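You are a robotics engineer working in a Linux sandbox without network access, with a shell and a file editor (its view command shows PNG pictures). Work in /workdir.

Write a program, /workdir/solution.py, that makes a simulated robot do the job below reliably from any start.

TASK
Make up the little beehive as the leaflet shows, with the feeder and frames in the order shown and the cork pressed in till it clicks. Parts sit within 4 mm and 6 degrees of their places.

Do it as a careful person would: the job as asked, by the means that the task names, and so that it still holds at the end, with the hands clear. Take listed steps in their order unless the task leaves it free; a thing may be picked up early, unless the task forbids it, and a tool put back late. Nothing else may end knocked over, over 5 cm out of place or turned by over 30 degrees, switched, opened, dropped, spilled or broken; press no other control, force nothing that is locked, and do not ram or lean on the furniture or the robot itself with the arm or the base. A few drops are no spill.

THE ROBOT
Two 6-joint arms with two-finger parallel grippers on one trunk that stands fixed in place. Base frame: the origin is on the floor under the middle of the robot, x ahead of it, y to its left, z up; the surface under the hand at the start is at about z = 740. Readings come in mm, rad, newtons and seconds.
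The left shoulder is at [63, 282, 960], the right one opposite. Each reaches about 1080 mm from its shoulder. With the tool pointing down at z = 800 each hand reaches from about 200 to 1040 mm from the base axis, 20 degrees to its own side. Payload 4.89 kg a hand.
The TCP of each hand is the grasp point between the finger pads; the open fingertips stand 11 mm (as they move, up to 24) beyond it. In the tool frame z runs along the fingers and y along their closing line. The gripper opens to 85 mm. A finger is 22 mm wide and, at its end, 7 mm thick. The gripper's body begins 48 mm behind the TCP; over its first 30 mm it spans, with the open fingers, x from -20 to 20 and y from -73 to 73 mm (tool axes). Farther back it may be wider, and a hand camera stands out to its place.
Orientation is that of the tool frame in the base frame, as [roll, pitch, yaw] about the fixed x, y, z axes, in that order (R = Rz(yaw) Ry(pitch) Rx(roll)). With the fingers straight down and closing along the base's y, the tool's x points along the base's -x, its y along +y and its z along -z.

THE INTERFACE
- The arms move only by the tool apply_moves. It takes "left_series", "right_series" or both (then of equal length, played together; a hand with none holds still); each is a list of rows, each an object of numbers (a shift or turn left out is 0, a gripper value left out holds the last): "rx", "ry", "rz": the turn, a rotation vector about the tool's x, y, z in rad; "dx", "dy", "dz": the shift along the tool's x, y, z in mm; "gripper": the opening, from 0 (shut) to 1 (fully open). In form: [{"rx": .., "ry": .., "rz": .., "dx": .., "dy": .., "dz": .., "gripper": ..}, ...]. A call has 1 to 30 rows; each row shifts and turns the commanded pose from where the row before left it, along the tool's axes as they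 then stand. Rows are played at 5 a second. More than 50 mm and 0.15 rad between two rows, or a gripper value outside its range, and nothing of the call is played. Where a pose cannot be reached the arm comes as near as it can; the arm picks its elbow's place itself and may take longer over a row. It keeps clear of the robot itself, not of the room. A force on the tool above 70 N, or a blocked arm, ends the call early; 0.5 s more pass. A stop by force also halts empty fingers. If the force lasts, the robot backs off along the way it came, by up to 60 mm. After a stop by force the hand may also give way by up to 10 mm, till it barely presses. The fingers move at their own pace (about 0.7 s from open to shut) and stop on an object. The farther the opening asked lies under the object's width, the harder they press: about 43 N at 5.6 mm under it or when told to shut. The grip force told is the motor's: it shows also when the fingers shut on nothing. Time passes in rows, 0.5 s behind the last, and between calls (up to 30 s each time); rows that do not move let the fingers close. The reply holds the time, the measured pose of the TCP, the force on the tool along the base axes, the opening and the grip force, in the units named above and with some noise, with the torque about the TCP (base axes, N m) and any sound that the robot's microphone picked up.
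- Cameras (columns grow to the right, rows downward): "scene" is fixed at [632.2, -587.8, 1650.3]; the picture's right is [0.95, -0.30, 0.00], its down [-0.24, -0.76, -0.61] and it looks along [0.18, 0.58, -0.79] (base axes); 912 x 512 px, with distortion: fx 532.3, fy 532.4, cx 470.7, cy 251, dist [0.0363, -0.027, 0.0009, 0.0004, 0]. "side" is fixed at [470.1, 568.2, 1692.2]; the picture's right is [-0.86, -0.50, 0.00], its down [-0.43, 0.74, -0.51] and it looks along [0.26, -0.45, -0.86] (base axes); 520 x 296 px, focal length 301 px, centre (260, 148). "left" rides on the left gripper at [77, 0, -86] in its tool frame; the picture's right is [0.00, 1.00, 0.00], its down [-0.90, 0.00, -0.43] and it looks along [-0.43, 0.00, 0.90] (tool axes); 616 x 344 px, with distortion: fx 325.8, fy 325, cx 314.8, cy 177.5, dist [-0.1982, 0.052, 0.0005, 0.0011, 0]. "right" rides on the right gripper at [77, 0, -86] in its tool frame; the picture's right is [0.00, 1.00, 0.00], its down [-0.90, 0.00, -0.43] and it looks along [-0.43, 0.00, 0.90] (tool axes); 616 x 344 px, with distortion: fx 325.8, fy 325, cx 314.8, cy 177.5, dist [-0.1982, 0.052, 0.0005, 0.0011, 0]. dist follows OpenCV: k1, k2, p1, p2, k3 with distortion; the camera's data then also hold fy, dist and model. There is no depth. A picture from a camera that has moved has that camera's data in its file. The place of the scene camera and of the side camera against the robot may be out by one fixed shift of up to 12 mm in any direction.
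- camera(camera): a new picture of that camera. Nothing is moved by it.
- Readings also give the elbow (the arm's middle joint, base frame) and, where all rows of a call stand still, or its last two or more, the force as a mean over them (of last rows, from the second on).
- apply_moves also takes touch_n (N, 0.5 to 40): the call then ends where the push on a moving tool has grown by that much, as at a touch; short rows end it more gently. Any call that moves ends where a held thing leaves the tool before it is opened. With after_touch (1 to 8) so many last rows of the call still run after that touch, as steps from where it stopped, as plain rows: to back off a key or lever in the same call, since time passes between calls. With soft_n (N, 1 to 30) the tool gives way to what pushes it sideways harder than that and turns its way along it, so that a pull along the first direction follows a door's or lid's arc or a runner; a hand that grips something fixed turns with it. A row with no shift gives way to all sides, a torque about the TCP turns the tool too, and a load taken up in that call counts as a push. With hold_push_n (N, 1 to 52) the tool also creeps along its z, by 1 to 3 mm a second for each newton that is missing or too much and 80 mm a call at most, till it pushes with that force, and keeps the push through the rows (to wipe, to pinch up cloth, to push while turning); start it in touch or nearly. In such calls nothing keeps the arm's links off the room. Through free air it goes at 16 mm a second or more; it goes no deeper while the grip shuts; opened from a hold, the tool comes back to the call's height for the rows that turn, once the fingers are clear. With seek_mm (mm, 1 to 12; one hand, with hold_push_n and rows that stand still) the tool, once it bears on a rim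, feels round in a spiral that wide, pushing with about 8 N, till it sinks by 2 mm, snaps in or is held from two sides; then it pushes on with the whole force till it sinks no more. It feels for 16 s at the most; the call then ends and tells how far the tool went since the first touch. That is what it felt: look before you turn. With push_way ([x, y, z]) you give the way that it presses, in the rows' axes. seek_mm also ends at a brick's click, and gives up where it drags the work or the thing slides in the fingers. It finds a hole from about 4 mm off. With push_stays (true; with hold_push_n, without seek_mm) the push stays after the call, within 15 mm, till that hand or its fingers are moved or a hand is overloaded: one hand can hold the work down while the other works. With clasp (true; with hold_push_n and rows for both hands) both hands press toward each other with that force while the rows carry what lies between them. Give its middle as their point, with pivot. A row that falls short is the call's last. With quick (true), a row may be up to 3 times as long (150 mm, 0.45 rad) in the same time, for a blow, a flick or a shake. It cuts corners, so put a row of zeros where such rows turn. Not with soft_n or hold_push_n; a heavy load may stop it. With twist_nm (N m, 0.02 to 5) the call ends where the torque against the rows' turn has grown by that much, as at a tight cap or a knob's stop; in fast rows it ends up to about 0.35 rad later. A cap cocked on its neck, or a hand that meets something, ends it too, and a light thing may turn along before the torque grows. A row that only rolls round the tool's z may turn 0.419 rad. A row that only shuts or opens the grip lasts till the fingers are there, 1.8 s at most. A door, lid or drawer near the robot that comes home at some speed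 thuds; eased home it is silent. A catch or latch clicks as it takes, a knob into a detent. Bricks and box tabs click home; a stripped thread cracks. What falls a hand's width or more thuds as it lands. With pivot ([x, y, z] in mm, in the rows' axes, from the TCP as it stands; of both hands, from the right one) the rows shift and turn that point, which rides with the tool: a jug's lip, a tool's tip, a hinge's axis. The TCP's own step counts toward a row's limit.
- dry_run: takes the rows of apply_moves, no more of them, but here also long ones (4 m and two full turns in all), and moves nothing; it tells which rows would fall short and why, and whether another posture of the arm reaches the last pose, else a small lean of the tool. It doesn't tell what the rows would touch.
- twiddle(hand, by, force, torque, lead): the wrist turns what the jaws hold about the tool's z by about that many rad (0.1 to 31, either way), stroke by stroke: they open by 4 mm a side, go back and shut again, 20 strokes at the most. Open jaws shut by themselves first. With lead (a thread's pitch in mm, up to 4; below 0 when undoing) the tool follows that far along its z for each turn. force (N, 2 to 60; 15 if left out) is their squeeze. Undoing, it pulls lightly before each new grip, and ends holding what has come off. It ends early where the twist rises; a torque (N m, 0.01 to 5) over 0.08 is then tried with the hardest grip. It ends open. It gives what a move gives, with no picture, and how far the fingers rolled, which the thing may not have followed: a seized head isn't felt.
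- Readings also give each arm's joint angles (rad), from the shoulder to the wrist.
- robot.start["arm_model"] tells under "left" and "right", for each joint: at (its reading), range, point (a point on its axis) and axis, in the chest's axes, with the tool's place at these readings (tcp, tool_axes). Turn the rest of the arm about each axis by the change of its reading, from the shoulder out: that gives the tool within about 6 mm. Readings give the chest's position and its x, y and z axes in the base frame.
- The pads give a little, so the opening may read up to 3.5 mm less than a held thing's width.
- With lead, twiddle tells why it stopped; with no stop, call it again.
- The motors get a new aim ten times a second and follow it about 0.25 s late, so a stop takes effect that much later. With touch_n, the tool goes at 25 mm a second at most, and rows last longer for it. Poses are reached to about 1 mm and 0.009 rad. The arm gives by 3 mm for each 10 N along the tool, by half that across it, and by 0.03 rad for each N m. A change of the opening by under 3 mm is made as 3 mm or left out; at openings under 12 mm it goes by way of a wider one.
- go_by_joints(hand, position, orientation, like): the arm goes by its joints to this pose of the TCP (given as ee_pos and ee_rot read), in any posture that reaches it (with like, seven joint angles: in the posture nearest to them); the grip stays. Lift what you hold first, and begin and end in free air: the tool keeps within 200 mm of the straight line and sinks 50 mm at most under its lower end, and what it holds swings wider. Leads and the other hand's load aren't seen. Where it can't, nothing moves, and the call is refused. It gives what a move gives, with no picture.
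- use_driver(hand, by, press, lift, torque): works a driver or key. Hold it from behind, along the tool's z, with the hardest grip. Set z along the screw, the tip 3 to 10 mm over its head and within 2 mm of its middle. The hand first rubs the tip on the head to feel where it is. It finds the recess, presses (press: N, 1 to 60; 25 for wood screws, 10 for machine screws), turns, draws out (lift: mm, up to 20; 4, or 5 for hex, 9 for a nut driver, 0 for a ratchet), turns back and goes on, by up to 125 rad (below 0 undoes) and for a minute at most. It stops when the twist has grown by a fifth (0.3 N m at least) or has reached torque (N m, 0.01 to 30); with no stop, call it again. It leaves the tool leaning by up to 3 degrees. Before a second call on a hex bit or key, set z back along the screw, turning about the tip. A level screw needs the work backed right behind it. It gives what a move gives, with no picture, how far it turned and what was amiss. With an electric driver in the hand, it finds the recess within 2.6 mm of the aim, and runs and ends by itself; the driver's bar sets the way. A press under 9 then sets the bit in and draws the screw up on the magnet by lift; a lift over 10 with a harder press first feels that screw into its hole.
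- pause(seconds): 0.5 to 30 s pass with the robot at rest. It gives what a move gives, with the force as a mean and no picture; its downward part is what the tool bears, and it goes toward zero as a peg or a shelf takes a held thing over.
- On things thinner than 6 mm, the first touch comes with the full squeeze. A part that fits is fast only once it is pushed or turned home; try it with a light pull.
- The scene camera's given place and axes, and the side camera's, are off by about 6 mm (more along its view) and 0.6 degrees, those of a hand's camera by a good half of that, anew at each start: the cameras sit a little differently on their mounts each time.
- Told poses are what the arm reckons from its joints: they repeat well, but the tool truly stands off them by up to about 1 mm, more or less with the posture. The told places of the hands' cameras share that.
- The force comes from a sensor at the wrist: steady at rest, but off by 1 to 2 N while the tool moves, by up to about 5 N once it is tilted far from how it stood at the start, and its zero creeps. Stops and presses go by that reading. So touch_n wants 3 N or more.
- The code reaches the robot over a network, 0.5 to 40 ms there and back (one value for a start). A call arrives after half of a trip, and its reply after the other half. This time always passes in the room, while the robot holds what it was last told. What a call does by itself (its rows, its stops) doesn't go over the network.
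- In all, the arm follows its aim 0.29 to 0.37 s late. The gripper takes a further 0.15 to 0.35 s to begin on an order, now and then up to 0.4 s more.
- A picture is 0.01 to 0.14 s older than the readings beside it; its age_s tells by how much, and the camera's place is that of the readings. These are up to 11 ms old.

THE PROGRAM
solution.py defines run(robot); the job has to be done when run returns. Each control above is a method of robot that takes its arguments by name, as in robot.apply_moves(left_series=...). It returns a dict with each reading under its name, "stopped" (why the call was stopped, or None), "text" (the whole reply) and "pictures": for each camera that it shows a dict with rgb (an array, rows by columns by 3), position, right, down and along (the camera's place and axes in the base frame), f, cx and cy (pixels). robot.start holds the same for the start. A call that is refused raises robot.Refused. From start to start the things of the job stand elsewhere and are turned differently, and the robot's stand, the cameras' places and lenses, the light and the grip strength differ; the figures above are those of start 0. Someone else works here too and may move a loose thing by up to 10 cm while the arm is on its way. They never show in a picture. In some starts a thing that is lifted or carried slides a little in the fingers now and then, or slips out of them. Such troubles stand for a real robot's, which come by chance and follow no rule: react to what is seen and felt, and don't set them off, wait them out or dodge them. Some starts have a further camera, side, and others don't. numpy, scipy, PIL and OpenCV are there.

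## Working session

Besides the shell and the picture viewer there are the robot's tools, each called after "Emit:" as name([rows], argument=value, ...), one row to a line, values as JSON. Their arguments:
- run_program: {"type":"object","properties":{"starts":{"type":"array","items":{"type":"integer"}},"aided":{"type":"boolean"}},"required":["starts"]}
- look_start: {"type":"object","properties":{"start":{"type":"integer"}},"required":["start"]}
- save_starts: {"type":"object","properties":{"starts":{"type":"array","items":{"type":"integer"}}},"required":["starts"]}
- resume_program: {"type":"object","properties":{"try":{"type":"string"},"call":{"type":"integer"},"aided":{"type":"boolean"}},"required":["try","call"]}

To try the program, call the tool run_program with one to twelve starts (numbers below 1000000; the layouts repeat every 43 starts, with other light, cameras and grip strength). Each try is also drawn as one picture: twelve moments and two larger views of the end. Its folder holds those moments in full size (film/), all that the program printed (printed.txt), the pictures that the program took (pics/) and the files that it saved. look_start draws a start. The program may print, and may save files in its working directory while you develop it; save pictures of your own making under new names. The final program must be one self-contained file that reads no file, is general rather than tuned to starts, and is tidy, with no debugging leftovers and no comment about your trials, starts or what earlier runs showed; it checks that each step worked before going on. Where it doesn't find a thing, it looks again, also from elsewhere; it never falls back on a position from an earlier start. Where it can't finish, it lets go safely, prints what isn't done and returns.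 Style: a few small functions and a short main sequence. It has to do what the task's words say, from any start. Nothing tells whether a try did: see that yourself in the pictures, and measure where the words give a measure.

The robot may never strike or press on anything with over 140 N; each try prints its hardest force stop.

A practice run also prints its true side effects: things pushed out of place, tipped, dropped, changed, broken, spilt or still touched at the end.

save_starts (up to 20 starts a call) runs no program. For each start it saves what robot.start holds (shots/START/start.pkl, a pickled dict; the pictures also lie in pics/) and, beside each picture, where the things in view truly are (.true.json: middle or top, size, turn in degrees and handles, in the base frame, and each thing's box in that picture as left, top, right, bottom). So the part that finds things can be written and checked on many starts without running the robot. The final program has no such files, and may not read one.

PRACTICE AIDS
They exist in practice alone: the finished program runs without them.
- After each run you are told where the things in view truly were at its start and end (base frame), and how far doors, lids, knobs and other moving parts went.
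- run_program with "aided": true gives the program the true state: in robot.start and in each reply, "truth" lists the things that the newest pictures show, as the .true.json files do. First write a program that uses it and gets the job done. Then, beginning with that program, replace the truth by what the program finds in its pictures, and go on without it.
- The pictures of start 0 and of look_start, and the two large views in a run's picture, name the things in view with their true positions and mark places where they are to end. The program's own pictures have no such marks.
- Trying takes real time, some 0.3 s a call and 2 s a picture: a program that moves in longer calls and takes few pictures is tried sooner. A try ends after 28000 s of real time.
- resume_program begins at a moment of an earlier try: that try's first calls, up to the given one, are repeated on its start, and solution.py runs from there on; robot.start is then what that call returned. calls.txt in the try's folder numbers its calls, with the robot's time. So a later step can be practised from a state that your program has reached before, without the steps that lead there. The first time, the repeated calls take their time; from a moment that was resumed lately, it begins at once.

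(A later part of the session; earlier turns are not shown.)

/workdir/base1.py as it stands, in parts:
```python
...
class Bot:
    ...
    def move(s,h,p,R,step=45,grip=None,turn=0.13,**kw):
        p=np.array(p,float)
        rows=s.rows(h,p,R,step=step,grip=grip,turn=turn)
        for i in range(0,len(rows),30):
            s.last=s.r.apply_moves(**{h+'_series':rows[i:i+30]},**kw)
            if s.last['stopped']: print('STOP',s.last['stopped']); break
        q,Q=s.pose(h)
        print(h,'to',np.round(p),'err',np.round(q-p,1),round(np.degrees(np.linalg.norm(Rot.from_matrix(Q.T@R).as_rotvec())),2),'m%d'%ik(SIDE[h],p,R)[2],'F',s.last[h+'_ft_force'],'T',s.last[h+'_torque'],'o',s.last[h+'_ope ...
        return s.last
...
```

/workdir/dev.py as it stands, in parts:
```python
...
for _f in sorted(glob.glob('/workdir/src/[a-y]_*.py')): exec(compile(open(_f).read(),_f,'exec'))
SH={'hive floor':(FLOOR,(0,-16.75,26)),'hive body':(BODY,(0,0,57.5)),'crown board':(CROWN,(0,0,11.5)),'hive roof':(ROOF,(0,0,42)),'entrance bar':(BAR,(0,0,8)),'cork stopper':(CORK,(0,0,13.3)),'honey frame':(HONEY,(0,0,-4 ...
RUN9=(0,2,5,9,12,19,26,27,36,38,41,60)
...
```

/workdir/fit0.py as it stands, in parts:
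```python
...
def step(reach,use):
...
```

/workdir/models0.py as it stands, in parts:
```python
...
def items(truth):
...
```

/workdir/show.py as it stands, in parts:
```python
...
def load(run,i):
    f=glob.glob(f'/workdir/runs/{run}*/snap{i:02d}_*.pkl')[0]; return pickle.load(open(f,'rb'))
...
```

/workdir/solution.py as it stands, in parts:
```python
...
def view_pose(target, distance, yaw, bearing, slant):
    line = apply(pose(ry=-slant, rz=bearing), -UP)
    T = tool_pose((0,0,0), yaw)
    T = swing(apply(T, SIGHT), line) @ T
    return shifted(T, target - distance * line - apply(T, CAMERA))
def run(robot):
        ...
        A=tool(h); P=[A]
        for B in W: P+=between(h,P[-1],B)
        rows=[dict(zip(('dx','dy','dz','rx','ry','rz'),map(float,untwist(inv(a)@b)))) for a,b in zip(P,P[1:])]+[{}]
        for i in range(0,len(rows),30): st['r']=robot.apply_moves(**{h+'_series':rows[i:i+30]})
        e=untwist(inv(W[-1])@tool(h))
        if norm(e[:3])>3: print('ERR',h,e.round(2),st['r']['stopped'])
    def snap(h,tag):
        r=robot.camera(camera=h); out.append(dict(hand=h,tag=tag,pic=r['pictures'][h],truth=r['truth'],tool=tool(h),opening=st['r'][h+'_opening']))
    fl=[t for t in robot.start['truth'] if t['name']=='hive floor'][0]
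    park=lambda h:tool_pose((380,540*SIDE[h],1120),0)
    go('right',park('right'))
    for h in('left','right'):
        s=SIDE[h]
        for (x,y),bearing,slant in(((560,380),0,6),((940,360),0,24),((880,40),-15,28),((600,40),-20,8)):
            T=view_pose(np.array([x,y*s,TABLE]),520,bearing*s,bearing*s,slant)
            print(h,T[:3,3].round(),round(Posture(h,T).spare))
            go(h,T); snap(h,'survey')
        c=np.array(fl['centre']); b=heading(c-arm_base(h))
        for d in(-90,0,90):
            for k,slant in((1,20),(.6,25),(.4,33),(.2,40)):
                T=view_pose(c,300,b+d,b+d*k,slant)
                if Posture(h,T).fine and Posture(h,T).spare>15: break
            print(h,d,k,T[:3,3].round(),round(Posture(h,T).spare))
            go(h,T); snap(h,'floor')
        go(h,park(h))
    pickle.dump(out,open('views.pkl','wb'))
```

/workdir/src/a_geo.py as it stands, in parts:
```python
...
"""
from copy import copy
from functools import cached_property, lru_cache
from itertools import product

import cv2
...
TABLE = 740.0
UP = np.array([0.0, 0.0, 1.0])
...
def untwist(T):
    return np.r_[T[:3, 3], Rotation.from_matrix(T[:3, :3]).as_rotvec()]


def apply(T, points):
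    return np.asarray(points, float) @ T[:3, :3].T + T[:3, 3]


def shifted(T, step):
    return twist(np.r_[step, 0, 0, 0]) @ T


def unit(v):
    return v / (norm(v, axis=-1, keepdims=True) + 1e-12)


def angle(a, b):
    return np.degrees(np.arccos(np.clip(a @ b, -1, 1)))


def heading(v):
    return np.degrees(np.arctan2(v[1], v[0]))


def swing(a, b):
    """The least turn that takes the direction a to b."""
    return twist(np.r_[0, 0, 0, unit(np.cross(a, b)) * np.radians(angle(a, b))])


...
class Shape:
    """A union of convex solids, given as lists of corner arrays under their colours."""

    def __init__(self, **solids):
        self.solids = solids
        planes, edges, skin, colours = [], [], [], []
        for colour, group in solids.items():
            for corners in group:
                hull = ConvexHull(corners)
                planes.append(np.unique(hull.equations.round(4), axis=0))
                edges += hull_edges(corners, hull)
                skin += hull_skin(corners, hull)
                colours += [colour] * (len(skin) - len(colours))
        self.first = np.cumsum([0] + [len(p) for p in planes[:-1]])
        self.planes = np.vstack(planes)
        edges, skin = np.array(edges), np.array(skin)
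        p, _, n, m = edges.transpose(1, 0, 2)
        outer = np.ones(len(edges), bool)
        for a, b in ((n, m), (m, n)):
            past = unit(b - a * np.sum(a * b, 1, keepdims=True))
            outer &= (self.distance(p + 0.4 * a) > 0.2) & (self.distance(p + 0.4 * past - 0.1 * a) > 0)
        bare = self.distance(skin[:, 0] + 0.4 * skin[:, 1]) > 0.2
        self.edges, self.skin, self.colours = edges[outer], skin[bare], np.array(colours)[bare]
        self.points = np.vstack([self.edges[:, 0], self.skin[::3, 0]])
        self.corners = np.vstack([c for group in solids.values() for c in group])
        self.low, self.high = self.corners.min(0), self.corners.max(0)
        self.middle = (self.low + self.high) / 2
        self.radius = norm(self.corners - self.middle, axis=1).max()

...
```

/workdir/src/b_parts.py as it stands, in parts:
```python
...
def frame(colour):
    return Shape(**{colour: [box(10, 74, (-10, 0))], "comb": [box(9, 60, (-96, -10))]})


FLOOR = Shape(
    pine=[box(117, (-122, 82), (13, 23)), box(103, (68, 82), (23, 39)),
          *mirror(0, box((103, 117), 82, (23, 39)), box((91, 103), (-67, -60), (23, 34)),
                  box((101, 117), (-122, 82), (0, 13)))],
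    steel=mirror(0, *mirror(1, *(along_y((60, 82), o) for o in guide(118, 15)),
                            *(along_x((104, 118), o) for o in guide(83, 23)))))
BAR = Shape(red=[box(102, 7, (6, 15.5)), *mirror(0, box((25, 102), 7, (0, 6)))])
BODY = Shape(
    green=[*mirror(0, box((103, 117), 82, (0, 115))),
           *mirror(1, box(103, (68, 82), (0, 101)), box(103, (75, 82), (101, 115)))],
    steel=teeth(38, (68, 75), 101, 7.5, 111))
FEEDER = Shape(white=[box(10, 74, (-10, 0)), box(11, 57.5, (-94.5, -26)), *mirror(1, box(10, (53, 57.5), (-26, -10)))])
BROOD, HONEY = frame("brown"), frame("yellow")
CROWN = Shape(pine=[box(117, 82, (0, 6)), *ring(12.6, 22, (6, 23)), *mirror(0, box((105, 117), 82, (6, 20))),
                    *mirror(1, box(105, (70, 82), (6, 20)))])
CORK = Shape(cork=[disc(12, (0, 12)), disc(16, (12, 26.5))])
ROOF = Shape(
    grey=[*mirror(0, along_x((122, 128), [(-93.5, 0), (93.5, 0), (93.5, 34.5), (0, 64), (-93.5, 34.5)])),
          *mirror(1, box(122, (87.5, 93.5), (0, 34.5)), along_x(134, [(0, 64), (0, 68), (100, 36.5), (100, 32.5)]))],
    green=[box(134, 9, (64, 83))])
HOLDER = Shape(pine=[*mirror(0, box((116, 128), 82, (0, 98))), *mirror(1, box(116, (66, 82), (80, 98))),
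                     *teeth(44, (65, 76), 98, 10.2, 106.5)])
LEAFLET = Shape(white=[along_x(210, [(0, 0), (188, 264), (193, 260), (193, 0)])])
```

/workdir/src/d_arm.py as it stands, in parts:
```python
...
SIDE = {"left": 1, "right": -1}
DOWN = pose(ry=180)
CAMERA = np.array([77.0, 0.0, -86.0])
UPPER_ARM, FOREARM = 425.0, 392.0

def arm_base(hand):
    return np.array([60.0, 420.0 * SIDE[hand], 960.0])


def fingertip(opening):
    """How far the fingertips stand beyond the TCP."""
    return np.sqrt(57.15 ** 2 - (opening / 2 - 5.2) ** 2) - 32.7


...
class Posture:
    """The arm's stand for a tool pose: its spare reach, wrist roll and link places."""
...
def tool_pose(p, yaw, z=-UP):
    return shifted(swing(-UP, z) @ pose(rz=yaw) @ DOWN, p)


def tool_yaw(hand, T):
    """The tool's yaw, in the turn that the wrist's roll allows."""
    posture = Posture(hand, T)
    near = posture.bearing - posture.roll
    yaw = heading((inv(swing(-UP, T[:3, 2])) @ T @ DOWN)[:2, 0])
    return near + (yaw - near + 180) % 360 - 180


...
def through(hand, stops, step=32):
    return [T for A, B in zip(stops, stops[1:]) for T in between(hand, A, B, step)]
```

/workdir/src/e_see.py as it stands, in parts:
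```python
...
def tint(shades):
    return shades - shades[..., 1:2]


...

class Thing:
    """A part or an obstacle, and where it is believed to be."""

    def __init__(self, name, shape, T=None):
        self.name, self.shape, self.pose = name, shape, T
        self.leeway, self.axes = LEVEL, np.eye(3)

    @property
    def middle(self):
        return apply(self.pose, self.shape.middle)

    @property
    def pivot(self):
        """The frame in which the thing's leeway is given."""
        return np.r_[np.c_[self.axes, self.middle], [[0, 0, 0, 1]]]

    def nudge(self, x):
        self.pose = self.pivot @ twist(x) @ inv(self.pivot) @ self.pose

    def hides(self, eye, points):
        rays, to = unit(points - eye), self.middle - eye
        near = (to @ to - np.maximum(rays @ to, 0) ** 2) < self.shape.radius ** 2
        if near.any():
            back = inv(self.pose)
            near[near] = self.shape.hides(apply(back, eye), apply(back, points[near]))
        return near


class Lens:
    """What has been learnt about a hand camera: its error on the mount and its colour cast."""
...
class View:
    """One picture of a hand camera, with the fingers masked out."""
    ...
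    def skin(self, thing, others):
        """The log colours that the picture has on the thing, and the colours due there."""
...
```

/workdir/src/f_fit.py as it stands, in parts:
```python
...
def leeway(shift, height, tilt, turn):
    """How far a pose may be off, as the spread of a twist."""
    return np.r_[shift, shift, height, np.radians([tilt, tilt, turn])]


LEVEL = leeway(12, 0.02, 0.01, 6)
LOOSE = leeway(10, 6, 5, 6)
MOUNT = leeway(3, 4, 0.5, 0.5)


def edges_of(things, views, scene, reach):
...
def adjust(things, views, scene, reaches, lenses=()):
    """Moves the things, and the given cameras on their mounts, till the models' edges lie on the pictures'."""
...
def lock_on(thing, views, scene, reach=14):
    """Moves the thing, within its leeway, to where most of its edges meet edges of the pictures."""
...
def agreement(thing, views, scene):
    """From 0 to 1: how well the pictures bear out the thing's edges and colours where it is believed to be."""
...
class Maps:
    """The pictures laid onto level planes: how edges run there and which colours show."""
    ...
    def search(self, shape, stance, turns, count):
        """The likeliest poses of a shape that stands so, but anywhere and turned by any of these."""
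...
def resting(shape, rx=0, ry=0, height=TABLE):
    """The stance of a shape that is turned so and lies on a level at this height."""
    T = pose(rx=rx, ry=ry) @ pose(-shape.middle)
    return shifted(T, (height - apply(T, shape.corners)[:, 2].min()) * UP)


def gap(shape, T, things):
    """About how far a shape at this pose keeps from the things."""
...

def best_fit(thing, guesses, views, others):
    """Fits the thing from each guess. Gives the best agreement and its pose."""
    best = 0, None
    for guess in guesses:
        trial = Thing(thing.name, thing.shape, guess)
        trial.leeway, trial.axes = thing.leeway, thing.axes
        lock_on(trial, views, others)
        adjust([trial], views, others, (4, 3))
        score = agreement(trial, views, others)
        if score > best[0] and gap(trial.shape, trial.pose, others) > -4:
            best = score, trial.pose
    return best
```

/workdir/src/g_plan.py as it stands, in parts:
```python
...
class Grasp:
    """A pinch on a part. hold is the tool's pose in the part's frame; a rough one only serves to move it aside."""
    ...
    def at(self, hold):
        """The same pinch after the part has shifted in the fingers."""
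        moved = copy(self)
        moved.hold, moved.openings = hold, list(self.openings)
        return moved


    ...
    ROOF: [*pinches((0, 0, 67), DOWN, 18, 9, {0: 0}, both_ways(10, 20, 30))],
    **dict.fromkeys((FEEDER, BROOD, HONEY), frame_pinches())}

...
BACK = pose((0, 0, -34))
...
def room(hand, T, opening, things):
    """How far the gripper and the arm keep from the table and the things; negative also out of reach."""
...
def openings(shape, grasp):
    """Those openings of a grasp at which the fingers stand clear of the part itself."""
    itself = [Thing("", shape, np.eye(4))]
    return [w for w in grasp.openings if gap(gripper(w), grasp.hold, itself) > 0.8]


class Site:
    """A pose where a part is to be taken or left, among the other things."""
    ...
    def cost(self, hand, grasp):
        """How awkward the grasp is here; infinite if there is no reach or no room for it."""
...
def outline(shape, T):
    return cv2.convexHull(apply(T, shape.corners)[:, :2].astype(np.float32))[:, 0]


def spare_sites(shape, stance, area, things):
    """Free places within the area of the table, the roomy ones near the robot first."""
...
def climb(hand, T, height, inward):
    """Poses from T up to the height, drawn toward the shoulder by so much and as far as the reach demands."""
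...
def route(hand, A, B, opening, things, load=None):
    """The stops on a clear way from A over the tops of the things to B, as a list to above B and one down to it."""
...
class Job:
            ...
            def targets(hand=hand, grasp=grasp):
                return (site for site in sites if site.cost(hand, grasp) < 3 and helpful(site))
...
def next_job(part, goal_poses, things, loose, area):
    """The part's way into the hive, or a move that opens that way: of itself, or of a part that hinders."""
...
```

```bash
cd /workdir; python - <<'E'
import re
p='src/e_see.py'; s=open(p).read()
old=s[s.index('class Thing:'):s.index('    def nudge(self, x):\n        self.pose')]
new='''class Thing:
    """A part or an obstacle, and where it is believed to be. While it is held, hold is the tool's pose in its frame."""

    def __init__(self, name, shape, T=None):
        self.name, self.shape, self.pose = name, shape, T
        self.leeway, self.hold, self.failed = LEVEL, None, []

    @property
    def middle(self):
        return apply(self.pose, self.shape.middle)

    @property
    def pivot(self):
        """The frame in which the thing's leeway is given."""
        return pose(self.middle) if self.hold is None else self.pose @ self.hold @ PADS

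'''
s=s.replace(old,new); open(p,'w').write(s)
p='src/f_fit.py'; s=open(p).read()
s=s.replace('''MOUNT = leeway(3, 4, 0.5, 0.5)
''','''MOUNT = leeway(3, 4, 0.5, 0.5)
GRIPPED = np.r_[4, 0.6, 3, np.radians([1, 4, 1])]
''')
old=s[s.index('def best_fit'):]
new='''def best_fit(thing, guesses, views, others, reach=14):
    """Fits the thing from each guess. Gives the best agreement and its pose."""
    best, trial = (0, None), copy(thing)
    for trial.pose in guesses:
        lock_on(trial, views, others, reach)
        adjust([trial], views, others, (reach // 3, 3))
        score = agreement(trial, views, others)
        if score > best[0] and gap(trial.shape, trial.pose, others) > -4:
            best = score, trial.pose
    return best
'''
s=s.replace(old,new); open(p,'w').write(s)
p='src/d_arm.py'; s=open(p).read()
s=s.replace('''CAMERA = np.array([77.0, 0.0, -86.0])
''','''PADS = pose((0, 0, 15))
CAMERA, SIGHT = np.array([77.0, 0.0, -86.0]), np.array([-0.24, 0, 0.97])
''')
s=s.replace('''def tool_yaw(''','''def view_pose(target, distance, bearing, slant):
    """The tool pose from which the hand's camera sees the target, clear of the fingers."""
    line, T = apply(pose(ry=-slant, rz=bearing), -UP), tool_pose((0, 0, 0), bearing)
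    T = swing(apply(T, unit(SIGHT)), line) @ T
    return shifted(T, target - distance * line - apply(T, CAMERA))


def tool_yaw(''')
open(p,'w').write(s)
E
cat > src/h_hand.py <<'E'


# ---------------------------------------------------------------- the hands

class Stuck(Exception):
    """A step did not work out."""


def check(worked, trouble):
    if not worked:
        raise Stuck(trouble)


class Hand:
    """One arm with its gripper, its camera and the part that it holds."""

    def __init__(self, robot, name):
        self.robot, self.name, self.reply = robot, name, robot.start
        self.lens, self.load = Lens(), None
        self.rest = tool_pose((380, 540 * SIDE[name], 1120), 0)

    @property
    def pose(self):
        return pose(self.reply[f"{self.name}_ee_pos"], *np.degrees(self.reply[f"{self.name}_ee_rot"]))

    @property
    def opening(self):
        return self.reply[f"{self.name}_opening"]

    def play(self, rows, **options):
        """Plays the rows. Tells whether they all ran."""
        for first in range(0, len(rows), 30):
            self.reply = self.robot.apply_moves(**{f"{self.name}_series": rows[first:first + 30]}, **options)
            if self.load:
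                self.load.pose = self.pose @ inv(self.load.hold)
            if self.reply["stopped"]:
                return False
        return True

    def move(self, stops, step=32, **options):
        """Moves through the stops. Tells whether it got there untouched."""
        poses = [self.pose, *through(self.name, [self.pose, *stops], step)]
        rows = [dict(zip(("dx", "dy", "dz", "rx", "ry", "rz"), untwist(inv(A) @ B).tolist()))
                for A, B in zip(poses, poses[1:])]
        return self.play(rows + [{}, {}], **options)

    def creep(self, stops, touch=5):
        """Moves slowly through the stops, where nothing is to be touched."""
        check(self.move(stops, 10, touch_n=touch), "something was in the way")

    def settle(self, T):
        for _ in range(3):
            off = untwist(inv(self.pose) @ T)
            if norm(off[:3]) > 0.4 or norm(off[3:]) > 0.004:
                self.creep([T])
        check(norm(self.pose[:3, 3] - T[:3, 3]) < 2, "the arm fell short")

    def open(self, width):
        self.play([{"gripper": width / 85}])

    def look(self):
        return View(self.robot.camera(camera=self.name)["pictures"][self.name], self.lens, self.pose, self.opening)

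    def travel(self, T, things):
        """Goes over the things till it is above T. Gives the stops that lead down to T, or None if it has no way."""
        way = route(self.name, self.pose, T, self.opening, [t for t in things if t is not self.load], self.load)
        if way:
            check(self.move(way[0]), "the arm was stopped on its way")
        return way and [way[0][-1], *way[1]]

    def go(self, T, things):
        down = self.travel(T, things)
        if down and norm(self.pose[:3, 3] - T[:3, 3]) > 3:
            self.creep(down[1:])
        return bool(down)

    def park(self, things):
        if norm(self.pose[:3, 3] - self.rest[:3, 3]) > 10 and not (things and self.go(self.rest, things)):
            self.move(climb(self.name, self.pose, self.rest[2, 3], 0)[1:], 10, touch_n=20)
            self.move([self.rest])

    def view(self, target, things, turn, distance=300):
        """A picture of the target from about this angle round it, if there is a way to take one."""
        ahead = heading(target - arm_base(self.name))
        for slant, share in product((36, 46, 24), (1, 0.5, 0)):
            T = view_pose(target, distance, ahead + share * turn, slant)
            if room(self.name, T, self.opening, things) > 20 and self.go(T, things):
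                return [self.look()]
        return []
E
cat > src/i_bench.py <<'E'


# ---------------------------------------------------------------- knowing the table

FOUND = 0.33
FIELD = (340, -700), (1300, 700)
SURVEY = [((560, 380), 0, 6), ((940, 360), 0, 24), ((880, 40), -15, 28), ((600, 40), -20, 8)]


class Hive(Thing):
    """The floor with all that has been built on it."""

    def __init__(self):
        super().__init__("hive", FLOOR)
        self.seats = {FLOOR: np.eye(4)}

    def add(self, part):
        self.seats[part.shape] = seat = inv(self.pose) @ part.pose
        solids = {colour: list(group) for colour, group in self.shape.solids.items()}
        for colour, group in part.shape.solids.items():
            solids.setdefault(colour, []).extend(apply(seat, solid) for solid in group)
        self.shape = Shape(**solids)


def stance_of(thing):
    return shifted(thing.pose, -thing.middle * (1, 1, 0))


def refind(thing, views, others, reach=14):
    """Corrects the thing's pose by the views, which are also searched round about. Tells how far it has moved."""
    maps, before = Maps(views, thing.middle - 130 - thing.shape.radius, thing.middle + 130 + thing.shape.radius), thing.pose
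    guesses = [before, *maps.search(thing.shape, stance_of(thing), range(-40, 41, 4), 3)]
    score, T = best_fit(thing, guesses, views, others, reach)
    check(score > FOUND, f"the {thing.name} was not where it had been")
    thing.pose = T
    return misfit(thing.shape, before, T)


def misfit(shape, A, B):
    """How far the corners of a shape lie apart at two poses."""
    if shape is CORK:
        return norm(apply(A, UP[None] * [[0], [26]]) - apply(B, UP[None] * [[0], [26]]), axis=1).max()
    return norm(apply(A, shape.corners) - apply(B, shape.corners), axis=1).max()


def spot(thing, maps, found):
    """The agreement and the pose of the thing's likeliest place on the table, among those already found."""
    shape, views = thing.shape, maps.views
    thing.leeway = LOOSE if shape in FRAMES else LEVEL
    holders = [other.pose for other in found if other.shape is HOLDER and shape in FRAMES]
    slots = [T @ pose((44 * k, 0, 109)) for T in holders for k in range(-2, 3)]
    held = best_fit(thing, [T for T in slots if gap(shape, T, found) > -4], views, found)
    if held[0] > 0.45:
        return held
    turns = [0] if shape is CORK else range(0, 360 if thing.name in ("hive", "leaflet") else 180, 4)
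    guesses = maps.search(shape, resting(shape), turns, 4)
    if shape in FRAMES:
        guesses += [G @ pose(shape.middle) @ pose(rx=turn) @ pose(-shape.middle)
                    for G in maps.search(shape, resting(shape, ry=90), range(0, 360, 5), 3) for turn in (0, 180)]
    if shape is LEAFLET:
        guesses = [G @ pose((k, 0, 0)) for G in guesses[:3] for k in range(-168, 169, 24)]
    return max(held, best_fit(thing, guesses + [thing.pose] * (thing.pose is not None), views, found), key=lambda fit: fit[0])


class Bench:
    """The two hands, and the things on the table as far as they are known."""

    def __init__(self, robot):
        self.hands, self.hive, self.area, self.surveys = {name: Hand(robot, name) for name in SIDE}, Hive(), None, 0
        self.loose = [Thing(step.name, step.shape) for step in STEPS]
        self.fixtures = [self.hive, Thing("holder", HOLDER), Thing("leaflet", LEAFLET)]

    @property
    def things(self):
        return [thing for thing in self.fixtures + self.loose if thing.pose is not None]

    def others(self, *things):
        return [thing for thing in self.things if thing not in things]

    def partner(self, hand):
        return next(other for other in self.hands.values() if other is not hand)

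    def take(self, name):
        """The named hand, with the other one out of its way."""
        self.partner(self.hands[name]).park(self.things)
        return self.hands[name]

    def overview(self):
        """Pictures of the whole table, each time from somewhat other places."""
        views, aside = [], (0, 12, -12)[self.surveys % 3]
        for name, side in SIDE.items():
            self.hands[name].park(self.things)
            hand = self.take(name)
            for (x, y), bearing, slant in SURVEY:
                hand.move([view_pose((x - abs(aside), (y + 3 * aside) * side, TABLE), 520, (bearing + aside) * side, slant)])
                views.append(hand.look())
        self.surveys += 1
        return views

    def identify(self, shapes, views, found):
        maps = Maps(views, *FIELD)
        for thing in [t for shape in shapes for t in self.fixtures + self.loose if (FLOOR if t is self.hive else t.shape) is shape]:
            score, T = spot(thing, maps, found)
            thing.pose = T if score > FOUND else None
            found += [thing] * (score > FOUND)

    def calibrate(self, views, things):
        """Learns each camera's error on its mount from the things' edges, and its colour cast from the floor's wood."""
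        lenses = [hand.lens for hand in self.hands.values()]
        adjust(things, views, things, (8, 6, 4, 3, 2), lenses)
        for lens in lenses:
            seen = [view.skin(self.hive, [t for t in things if t is not self.hive]) for view in views if view.lens is lens]
            wood = np.vstack([shades[colours == "pine"] for shades, colours in seen])
            if len(wood):
                lens.cast, lens.doubt = lens.cast + np.float32(np.median(tint(wood), 0) - (0.18, 0, -0.32)), 0.02

    def survey(self):
        """Finds all things anew. The first time, it also learns the cameras and the extent of the table."""
        views, found = self.overview(), []
        self.identify((BODY, ROOF, FLOOR, HOLDER, CROWN), views, found)
        check(self.hive in found, "the hive was not found")
        if self.area is None:
            self.calibrate(views, found)
        self.identify((LEAFLET, HONEY, BROOD, FEEDER, BAR, CORK), views, found)
        if self.area is None:
            for name, turn in product(reversed(SIDE), (-70, 70)):
                views += self.take(name).view(self.hive.middle, found, turn)
            self.calibrate(views, [thing for thing in found if thing.shape is not LEAFLET])
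            self.area = cv2.convexHull(np.vstack([outline(t.shape, t.pose) for t in found if t.shape is not LEAFLET]))[:, 0]
        missing = [thing.name for thing in self.fixtures + self.loose if thing.pose is None]
        check(not missing, f"not found: {', '.join(missing)}")
E
cat > src/j_job.py <<'E'


# ---------------------------------------------------------------- picking and placing

NUDGES = [(0, 0), (1.1, 0), (-1.1, 0), (2.2, 0), (-2.2, 0), (0, 1.5), (0, -1.5)]


def study_load(hand, views, others):
    """Measures how the part lies in the fingers."""
    part = hand.load
    score, T = best_fit(part, [part.pose], views, others, 30)
    if score > 0.25:
        part.pose, part.hold = T, inv(T) @ hand.pose


def pick(bench, hand, job):
    """Takes the job's part and lifts it clear. Tells whether it still lay as the job supposed."""
    part, grasp, others = job.part, job.grasp, job.source.others
    hand.open(job.source.opening(hand.name, grasp)[0])
    down = hand.travel(part.pose @ grasp.hold @ BACK, bench.things)
    check(down, f"there was no way to the {part.name}")
    views = [hand.look()]
    if refind(part, views, others) > 8:
        return False
    hand.creep([*down[1:-1], part.pose @ grasp.hold @ BACK])
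    if refind(part, [hand.look()], others, 24) > 8:
        return False
    hand.settle(part.pose @ grasp.hold @ BACK)
    hand.creep([part.pose @ grasp.hold])
    hand.open(0)
    hand.load, part.hold, part.leeway = part, inv(part.pose) @ hand.pose, GRIPPED
    check(abs(hand.opening - grasp.width) < 6, f"the grip on the {part.name} failed")
    hand.creep([shifted(hand.pose, job.source.rise * UP)], 14)
    study_load(hand, [hand.look()], others)
    return True


def carry(bench, hand, grasp, sites):
    """Takes the load to above the first site that suits the way it is held. Gives that site and the stops down."""
    grasp = grasp.at(hand.load.hold)
    for site in islice((site for site in sites if site.cost(hand.name, grasp) < np.inf), 12):
        down = hand.travel(shifted(site.pose, site.rise * UP) @ grasp.hold, bench.things)
        if down:
            return site, down
    raise Stuck(f"there was no way to set the {hand.load.name} down")


def touch_down(hand, T, height):
    """Lowers the load from this height over its pose T till it bears on something."""
    hand.settle(shifted(T, height * UP) @ hand.load.hold)
    hand.move([shifted(T, -5 * UP) @ hand.load.hold], 2, touch_n=4)
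    check(hand.opening > 5, f"the {hand.load.name} slipped out")


def let_go(hand, width):
    part, hand.load = hand.load, None
    part.hold, part.leeway = None, LOOSE
    hand.open(width)
    hand.move([hand.pose @ BACK], 10, touch_n=8)


def set_aside(bench, hand, grasp, sites):
    site, down = carry(bench, hand, grasp, sites)
    study_load(hand, [hand.look()], site.others)
    hand.creep([*down[1:-1], shifted(site.pose, 8 * UP) @ hand.load.hold])
    part = hand.load
    touch_down(hand, site.pose, 8)
    width = site.opening(hand.name, grasp.at(part.hold))[0]
    let_go(hand, width or grasp.openings[-1])
    part.pose = site.pose


def watch(bench, hand, wide):
    """Measures the load and the hive under it; past a wide load, the other hand's camera helps. Tells how far the hive has moved."""
    views = [hand.look()] + [bench.partner(hand).look() for _ in range(wide)]
    study_load(hand, views, bench.others(hand.load, bench.hive))
    return refind(bench.hive, views, bench.others(bench.hive))


def post(bench, hand):
    """Brings the other hand to where it sees the hive from its own side."""
    partner, busy = bench.partner(hand), np.vstack([Posture(hand.name, hand.pose).links, hand.pose[:3, 3]])
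    for distance, bearing in product((500, 580), (70, 50, 90, 30)):
        T = view_pose(bench.hive.middle, distance, -bearing * SIDE[partner.name], 44)
        links = np.vstack([Posture(partner.name, T).links, T[:3, 3]])
        if room(partner.name, T, 85, bench.things) > 25 and norm(links[:, None] - busy, axis=2).min() > 200:
            return partner.move([T])


def seat(bench, hand, step, grasp):
    """Sets the load into its place in the hive and lets go."""
    part, hive = hand.load, bench.hive
    for _ in range(3):
        bench.partner(hand).park(bench.others(part))
        sites = [Site(part.shape, T, bench.others(part)) for T in step.goals(hive)]
        site, down = carry(bench, hand, grasp, sorted(sites, key=lambda s: s.cost(hand.name, grasp.at(part.hold))))
        place = inv(hive.pose) @ site.pose
        if step.wide:
            post(bench, hand)
        if watch(bench, hand, step.wide) < 12:
            break
    above = shifted(place, (step.entry + 4) * UP)
    hand.creep([*down[1:-1], shifted(hive.pose @ place, site.rise * UP) @ part.hold, hive.pose @ above @ part.hold])
    for nudge in NUDGES:
        check(watch(bench, hand, step.wide) < 12, "the hive moved")
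        along = nudge if part.shape not in FRAMES else nudge[::-1]
        touch_down(hand, hive.pose @ place @ pose((*along, 0)), step.entry + 3)
        watch(bench, hand, step.wide)
        if np.abs(apply(part.pose, part.shape.corners) - apply(hive.pose @ place, part.shape.corners))[:, 2].max() < 3.5:
            let_go(hand, site.opening(hand.name, grasp.at(part.hold))[0] or grasp.openings[-1])
            bench.partner(hand).park(bench.things)
            return
        hand.creep([shifted(hand.pose, (step.entry + 4) * UP), hive.pose @ above @ part.hold], 14)
    raise Stuck(f"the {part.name} did not go in")


def press_home(hand, cork):
    """Presses on the cork with the shut fingertips till it clicks."""
    top = apply(cork.pose, (0, 0, CORK.high[2]))
    T = shifted(hand.pose, top - apply(hand.pose, (0, 0, fingertip(0))))
    hand.creep([shifted(T, 25 * UP)])
    hand.open(0)
    hand.move([shifted(T, -4 * UP)], 3, touch_n=4)
    heard = None
    for push in (20, 36, 52):
        hand.play([{}] * 10, hold_push_n=push, push_way=(-hand.pose[2, :3]).tolist())
        heard = hand.reply.get("heard")
        if heard:
            break
    hand.move([shifted(T, 60 * UP)], 10)
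    return heard


def verify(bench, hand, step, part):
    """Looks from two sides. Tells whether the part sits in its place."""
    hive = bench.hive
    views = [view for turn in (-45, 45) for view in hand.view(part.middle, bench.things, turn)]
    refind(hive, views, bench.others(hive, part))
    score, T = best_fit(part, [part.pose], views, bench.others(part))
    check(score > FOUND, f"the {part.name} was not seen in the hive")
    part.pose = T
    adjust([hive, part], views, bench.things, (3, 2))
    return min(misfit(part.shape, part.pose, goal) for goal in step.goals(hive)) < 3.5


def recover(bench):
    """Puts down what a hand still holds and brings both hands clear."""
    for hand in bench.hands.values():
        part = hand.load
        if part and hand.opening > 5:
            with suppress(Stuck):
                bench.partner(hand).park(bench.others(part))
                hand.move([shifted(hand.pose, (Site(part.shape, part.pose, bench.others(part)).rise or 20) * UP)], 10, touch_n=14)
                grasp = Grasp(part.hold, round(hand.opening), 7, 0, True)
                set_aside(bench, hand, grasp, spare_sites(part.shape, resting(part.shape), bench.area, bench.others(part)))
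            if hand.load:
                hand.move([shifted(hand.pose, -400 * UP)], 10, touch_n=4)
        if hand.load:
            let_go(hand, min(85, hand.opening + 14))
    for hand in bench.hands.values():
        hand.park(bench.things)


def advance(bench, step):
    """Does one pick and place toward the step. Tells whether the step is then done."""
    parts = [part for part in bench.loose if part.shape is step.shape]
    jobs = [next_job(part, step.goals(bench.hive), bench.things, bench.loose, bench.area) for part in parts]
    job = min(filter(None, jobs), key=lambda job: job.cost, default=None)
    check(job, f"there was no way to take the {step.name}")
    hand, part = bench.take(job.hand), job.part
    part.failed.append((job.hand, job.grasp))
    if not pick(bench, hand, job):
        return False
    if not job.final:
        set_aside(bench, hand, job.grasp, job.targets())
        return False
    seat(bench, hand, step, job.grasp)
    if part.shape is CORK:
        check(press_home(hand, part), "the cork did not click")
    if not verify(bench, hand, step, part):
        return False
    bench.loose.remove(part)
    bench.hive.add(part)
    return True


def do_step(bench, step):
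    """Works at the step till it is done, and looks the table over anew after each trouble."""
    trouble = "too many tries"
    for _ in range(10):
        try:
            if not bench.known:
                bench.survey()
            if advance(bench, step):
                return
        except Stuck as stuck:
            trouble, bench.known = stuck, False
            recover(bench)
    raise Stuck(trouble)


def run(robot):
    bench, left = Bench(robot), list(STEPS)
    try:
        while left:
            do_step(bench, left[0])
            del left[0]
    except (Stuck, robot.Refused) as trouble:
        print(f"Not done: {', '.join(step.name for step in left)} ({trouble}).")
    recover(bench)
E
cat > src/c_steps.py <<'E'


# ---------------------------------------------------------------- the leaflet's steps

class Step(NamedTuple):
    """A part and its place on an earlier part. From the entry height on, it fits closely."""
    name: str
    shape: Shape
    base: Shape
    place: tuple
    entry: float

    @property
    def wide(self):
        """Whether the part hides the hive from the hand that holds it."""
        return self.shape in (BODY, CROWN, ROOF)

    def goals(self, hive):
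        return [hive.pose @ hive.seats[self.base] @ pose(self.place, rz=turn)
                for turn in range(0, 360, 30 if self.shape is CORK else 180)]


STEPS = [Step("entrance bar", BAR, FLOOR, (0, -75.5, 23), 16),
         Step("body", BODY, FLOOR, (0, 0, 39), 13),
         Step("feeder", FEEDER, BODY, (-76, 0, 111), 14),
         Step("brood frame", BROOD, BODY, (0, 0, 111), 14),
         Step("brood frame", BROOD, BODY, (38, 0, 111), 14),
         Step("honey frame", HONEY, BODY, (-38, 0, 111), 14),
         Step("honey frame", HONEY, BODY, (76, 0, 111), 14),
         Step("crown board", CROWN, BODY, (0, 0, 115), 4),
         Step("cork", CORK, CROWN, (0, 0, 11), 12),
         Step("roof", ROOF, BODY, (0, 0, 107), 46)]
E
python - <<'E'
p='/workdir/src/a_geo.py'; s=open(p).read()
s=s.replace('''from copy import copy
''','''from contextlib import suppress
from copy import copy
''').replace('from itertools import product\n','from itertools import islice, product\nfrom typing import NamedTuple\n')
open(p,'w').write(s)
p='/workdir/src/b_parts.py'; s=open(p).read()
s=s.replace('''BROOD, HONEY = frame("brown"), frame("yellow")
''','''BROOD, HONEY = frame("brown"), frame("yellow")
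FRAMES = FEEDER, BROOD, HONEY
''')
open(p,'w').write(s)
p='/workdir/src/g_plan.py'; s=open(p).read()
s=s.replace('dict.fromkeys((FEEDER, BROOD, HONEY), ','dict.fromkeys(FRAMES, ')
open(p,'w').write(s)
p='/workdir/src/i_bench.py'; s=open(p).read()
s=s.replace('''        self.loose = [Thing(step''','''        self.known = False
        self.loose = [Thing(step''').replace('''        check(not missing, f"not found: {', '.join(missing)}")
''','''        check(not missing, f"not found: {', '.join(missing)}")
        self.known = True
''')
open(p,'w').write(s)
E
cat > build.py <<'E'
import sys,glob
fs=sorted(glob.glob('/workdir/src/[a-y]_*.py'))
if 'debug' in sys.argv: fs.append('/workdir/src/z_debug.py')
open('/workdir/solution.py','w').write(''.join(open(f).read() for f in fs))
E
cat > src/z_debug.py <<'E'


# ================================================================ DEBUG TAIL
import pickle, time, traceback
_L = open("log.txt", "w", buffering=1); _S = {"n": 0, "calls": 0, "truth": None, "t": 0, "views": [], "seen": {}, "t0": time.time()}
np.set_printoptions(suppress=True, linewidth=200)
def log(*a): print(f"[{_S['calls']} {_S['t']:.0f}s {time.time()-_S['t0']:.0f}r]", *a, file=_L)
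def tw(T):
    x = untwist(T); return np.r_[x[:3], np.degrees(x[3:])].round(1)
_NAMES = {FLOOR: 'hive floor', BODY: 'hive body', CROWN: 'crown board', ROOF: 'hive roof', BAR: 'entrance bar', CORK: 'cork stopper', HONEY: 'honey frame', BROOD: 'brood frame', FEEDER: 'frame feeder', HOLDER: 'frame holder', LEAFLET: 'leaflet'}
_C = {FLOOR: (0, -16.75, 26), BODY: (0, 0, 57.5), CROWN: (0, 0, 11.5), ROOF: (0, 0, 42), BAR: (0, 0, 8), CORK: (0, 0, 13.3), HONEY: (0, 0, -48.5), BROOD: (0, 0, -48.5), FEEDER: (0, 0, -47.5), HOLDER: (0, 0, 53.5), LEAFLET: (0, 96, 132)}
def terr(th, T=None):
    T = th.pose if T is None else T
    if T is None: return "none"
    sh = th.shape if th.shape in _C else FLOOR; c = apply(T, _C[sh])
    ts = [t for t in _S["truth"] or [] if _NAMES[sh] in t["name"] and "centre" in t]
    if not ts: return f"at{c.round()} y{heading(T[:3,0]):.0f} t{angle(T[:3,2],UP):.0f}"
    t = min(ts, key=lambda t: norm(c - t["centre"]))
    return f"err{(c - t['centre']).round(1)} y{(heading(T[:3,0]) - t['yaw'] + 90) % 180 - 90:.1f} t{angle(T[:3,2],UP):.1f}/{t['tilt']}"
class _Robot:
    def __init__(s, r): s.r = r; s.start = r.start; s.Refused = r.Refused
    def __getattr__(s, k):
        def f(**kw):
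            r = getattr(s.r, k)(**kw); _S["calls"] += 1; _S["t"] = r.get("t", _S["t"])
            if k == "camera":
                _S["truth"] = (_S["truth"] or []) * (_S.get("lastk") == "camera" or _S.get("keep", False)) + (r.get("truth") or [])
            else:
                h = "left" if "left_series" in kw else "right"
                if r["stopped"] or r.get("heard"): log("  stop" if r["stopped"] else "  ", h, (r["stopped"] or "")[:150].replace("the force on the tool changed by as much as was asked; the commanded pose now lies on the row's line, as far along as the tool got", "touch"), "HEARD " + str(r["heard"]) if r.get("heard") else "", r[h + "_ee_pos"], r[h + "_ft_force"], r[h + "_opening"])
            _S["lastk"] = k
            return r
        return f
_vinit = View.__init__
def _vi(s, picture, lens, tool, opening):
    _vinit(s, picture, lens, tool, opening); s.n = _S["n"]; _S["n"] += 1
    b = _S["bench"]
    _S["views"].append(dict(n=s.n, call=_S["calls"], pic={**picture, "rgb": cv2.imencode(".jpg", picture["rgb"], [1, 96])[1]}, hand=[h for h in SIDE if b.hands[h].lens is lens][0], tool=tool, opening=opening, truth=_S["truth"],
        lens=(lens.mount, lens.cast, lens.doubt), things=[(t.name, t.pose, t.hold) for t in b.things], built=list(_S.setdefault("built", []))))
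View.__init__ = _vi
def _wrap(owner, name, after=None, before=None):
    f = getattr(owner, name) if owner else globals()[name]
    def g(*a, **k):
        if before: before(*a, **k)
        r = f(*a, **k)
        if after: after(r, *a, **k)
        return r
    setattr(owner, name, g) if owner else globals().__setitem__(name, g)
_wrap(Bench, "__init__", lambda r, b, robot: _S.__setitem__("bench", b))
_wrap(Hive, "add", lambda r, h, p: (_S["built"].append((p.name, h.seats[p.shape])), log("ADDED", p.name, tw(h.seats[p.shape]))))
_wrap(None, "best_fit", lambda r, th, *a, **k: _S.__setitem__("score", r[0]))
_wrap(None, "spot", lambda r, th, *a: log(" spot", th.name, round(r[0], 2), terr(th, r[1]) if r[1] is not None else None))
_wrap(Bench, "survey", lambda r, b: (_S.__setitem__("keep", False), log("surveyed", [(t.name, terr(t)) for t in b.things[:2]], [tw(h.lens.mount) for h in b.hands.values()])), lambda b: (_S.update(keep=True, truth=[]), log("SURVEY")))
_wrap(None, "refind", lambda r, th, v, *a: log(" refind", th.name, [x.n for x in v], round(_S["score"], 2), "moved", round(r, 1), terr(th)))
_wrap(None, "study_load", lambda r, h, v, o: log(" load", [x.n for x in v], round(_S["score"], 2), "d", tw(inv(h.load.hold) @ _S["hold"]), terr(h.load), "w", h.opening), lambda h, v, o: _S.__setitem__("hold", h.load.hold))
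_wrap(None, "pick", None, lambda b, h, j: log("PICK", j.part.name, h.name, "final" if j.final else "aside", "cost", round(j.cost, 1), "lean", round(angle((j.part.pose @ j.grasp.hold)[:3, 2], -UP)), "hold", tw(j.grasp.hold), "rise", j.source.rise))
_wrap(None, "touch_down", lambda r, h, T, z: log(" down", tw(inv(T) @ h.load.pose)))
_wrap(None, "verify", lambda r, b, h, s, p: log("VERIFY", p.name, r, round(_S["score"], 2), min((tw(inv(g) @ p.pose) for g in s.goals(b.hive)), key=lambda x: abs(x[5])), terr(p)))
_wrap(None, "post", lambda r, b, h: log(" post", r, b.partner(h).pose[:3, 3].round()))
_wrap(None, "press_home", lambda r, *a: log(" press", r))
def _stuck(s, m): Exception.__init__(s, m); log("STUCK", m, "score", round(_S.get("score", 0), 2), "in", [f.name for f in traceback.extract_stack()[-8:-1] if f.name not in ("g", "check")][-4:]); _S.setdefault("stucks", []).append(str(m))
Stuck.__init__ = _stuck
_run = run
def run(robot):
    try: _run(_Robot(robot))
    except Exception: log(traceback.format_exc()); print(traceback.format_exc()[-600:])
    finally:
        pickle.dump(_S["views"], open("views.pkl", "wb")); log("END")
        print("built", len(_S.get("built", [])), "views", _S["n"], "stucks", _S.get("stucks", [])[:6])
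E
python build.py debug && python -c "
import time;t=time.time()
import solution;print(time.time()-t)"; rm -f log.txt
```

```text
0.735083818435669
```

```bash
cd /workdir; ls src; wc -l solution.py
```

```text
a_geo.py
b_parts.py
c_steps.py
d_arm.py
e_see.py
f_fit.py
g_plan.py
h_hand.py
i_bench.py
j_job.py
z_debug.py
1407 solution.py
```

Emit:
run_program(starts=[18], aided=true)

```text
start 18: the program ran to its end; ended at 43 s after 22 calls; force stops 0; side effects: none; picture: runs/010_start18/film.png
truly, at the start (base frame, mm): hive floor middle [550.0, 2.0, 766.0], turned -85.0 degrees; entrance bar middle [844.0, 33.0, 748.0], turned 87.0 degrees; hive body middle [553.0, 347.0, 797.0], turned -91.0 degrees; frame feeder middle [754.0, 259.0, 801.0], turned -94.0 degrees; honey frame middle [761.0, 347.0, 800.0], turned -94.0 degrees; brood frame middle [764.0, 391.0, 800.0], turned -94.0 degrees; brood frame middle [751.0, 215.0, 800.0], turned -94.0 degrees; honey frame middle [757.0, 303.0, 800.0], turned -94.0 degrees; crown board middle [525.0, -309.0, 751.0], turned 77.0 degrees; hive roof middle [747.0, -309.0, 782.0], turned -90.0 degrees; cork stopper middle [781.0, -8.0, 753.0], turned -51.0 degrees; frame holder middle [757.0, 303.0, 793.0], turned -94.0 degrees
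truly, at the end (base frame, mm): hive floor middle [550.0, 2.0, 766.0], turned -85.0 degrees; entrance bar middle [844.0, 33.0, 748.0], turned 87.0 degrees; hive body middle [553.0, 347.0, 797.0], turned -91.0 degrees; frame feeder middle [754.0, 259.0, 801.0], turned -94.0 degrees; honey frame middle [761.0, 347.0, 800.0], turned -94.0 degrees; brood frame middle [764.0, 391.0, 800.0], turned -94.0 degrees; brood frame middle [751.0, 215.0, 800.0], turned -94.0 degrees; honey frame middle [757.0, 303.0, 800.0], turned -94.0 degrees; crown board middle [525.0, -309.0, 751.0], turned 77.0 degrees; hive roof middle [747.0, -309.0, 782.0], turned -90.0 degrees; cork stopper middle [781.0, -8.0, 753.0], turned -51.0 degrees
le "solution.py", line 1335, in run
    do_step(bench, left[0])
    ~~~~~~~^^^^^^^^^^^^^^^^
  File "solution.py", line 1322, in do_step
    bench.survey()
    ~~~~~~~~~~~~^^
  File "solution.py", line 1383, in g
    r = f(*a, **k)
  File "solution.py", line 1117, in survey
    self.identify((BODY, ROOF, FLOOR, HOLDER, CROWN), views, found)
    ~~~~~~~~~~~~~^^^^^^^^^^^^^^^^^^^^^^^^^^^^^^^^^^^^^^^^^^^^^^^^^^
  File "solution.py", line 1102, in identify
    found += [thing] * (score > FOUND)
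             ~~~~~~~~^~~~~~~~~~~~~~~~~
TypeError: can't multiply sequence by non-int of type 'numpy.bool'

built 0 views 8 stucks []
```

```bash
cd /workdir; python - <<'E'
p='src/i_bench.py'; s=open(p).read()
s=s.replace('''            found += [thing] * (score > FOUND)
''','''            if score > FOUND:
                found.append(thing)
''')
open(p,'w').write(s)
E
python build.py debug; cat runs/010_start18/log.txt | head -8; python -m pyflakes solution.py 2>&1 | head
```

```text
[0 0s 0r] SURVEY
[22 43s 55r]  spot body 0.64 err[ 0.4 -3.1  0.5] y0.1 t0.0/0
[22 43s 55r] Traceback (most recent call last):
  File "solution.py", line 1403, in run
    try: _run(_Robot(robot))
         ~~~~^^^^^^^^^^^^^^^
  File "solution.py", line 1335, in run
    do_step(bench, left[0])
python3.13: No module named pyflakes
```

Emit:
run_program(starts=[18], aided=true)

```text
start 18: the program ran to its end; ended at 630 s after 288 calls; force stops 0; side effects: none; picture: runs/011_start18/film.png
truly, at the start (base frame, mm): hive floor middle [550.0, 2.0, 766.0], turned -85.0 degrees; entrance bar middle [844.0, 33.0, 748.0], turned 87.0 degrees; hive body middle [553.0, 347.0, 797.0], turned -91.0 degrees; frame feeder middle [754.0, 259.0, 801.0], turned -94.0 degrees; honey frame middle [761.0, 347.0, 800.0], turned -94.0 degrees; brood frame middle [764.0, 391.0, 800.0], turned -94.0 degrees; brood frame middle [751.0, 215.0, 800.0], turned -94.0 degrees; honey frame middle [757.0, 303.0, 800.0], turned -94.0 degrees; crown board middle [525.0, -309.0, 751.0], turned 77.0 degrees; hive roof middle [747.0, -309.0, 782.0], turned -90.0 degrees; cork stopper middle [781.0, -8.0, 753.0], turned -51.0 degrees; frame holder middle [757.0, 303.0, 793.0], turned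 -94.0 degrees
truly, at the end (base frame, mm): hive floor middle [549.0, 2.0, 766.0], turned -86.0 degrees; entrance bar middle [490.0, -2.0, 772.0], turned 94.0 degrees; hive body middle [565.0, 4.0, 837.0], turned -86.0 degrees; frame feeder middle [754.0, 259.0, 801.0], turned -94.0 degrees; honey frame middle [761.0, 347.0, 800.0], turned -94.0 degrees; brood frame middle [764.0, 391.0, 800.0], turned -94.0 degrees; brood frame middle [751.0, 215.0, 800.0], turned -94.0 degrees; honey frame middle [757.0, 303.0, 800.0], turned -94.0 degrees; crown board middle [525.0, -309.0, 751.0], turned 77.0 degrees; hive roof middle [747.0, -309.0, 782.0], turned -90.0 degrees; cork stopper middle [781.0, -8.0, 753.0], turned -51.0 degrees
Not done: body, feeder, brood frame, brood frame, honey frame, honey frame, crown board, cork, roof (not found: crown board).
built 1 views 114 stucks ['the hive was not where it had been', 'the hive was not where it had been', 'not found: crown board', 'not found: crown board', 'not found: crown board', 'not found: crown board']
```

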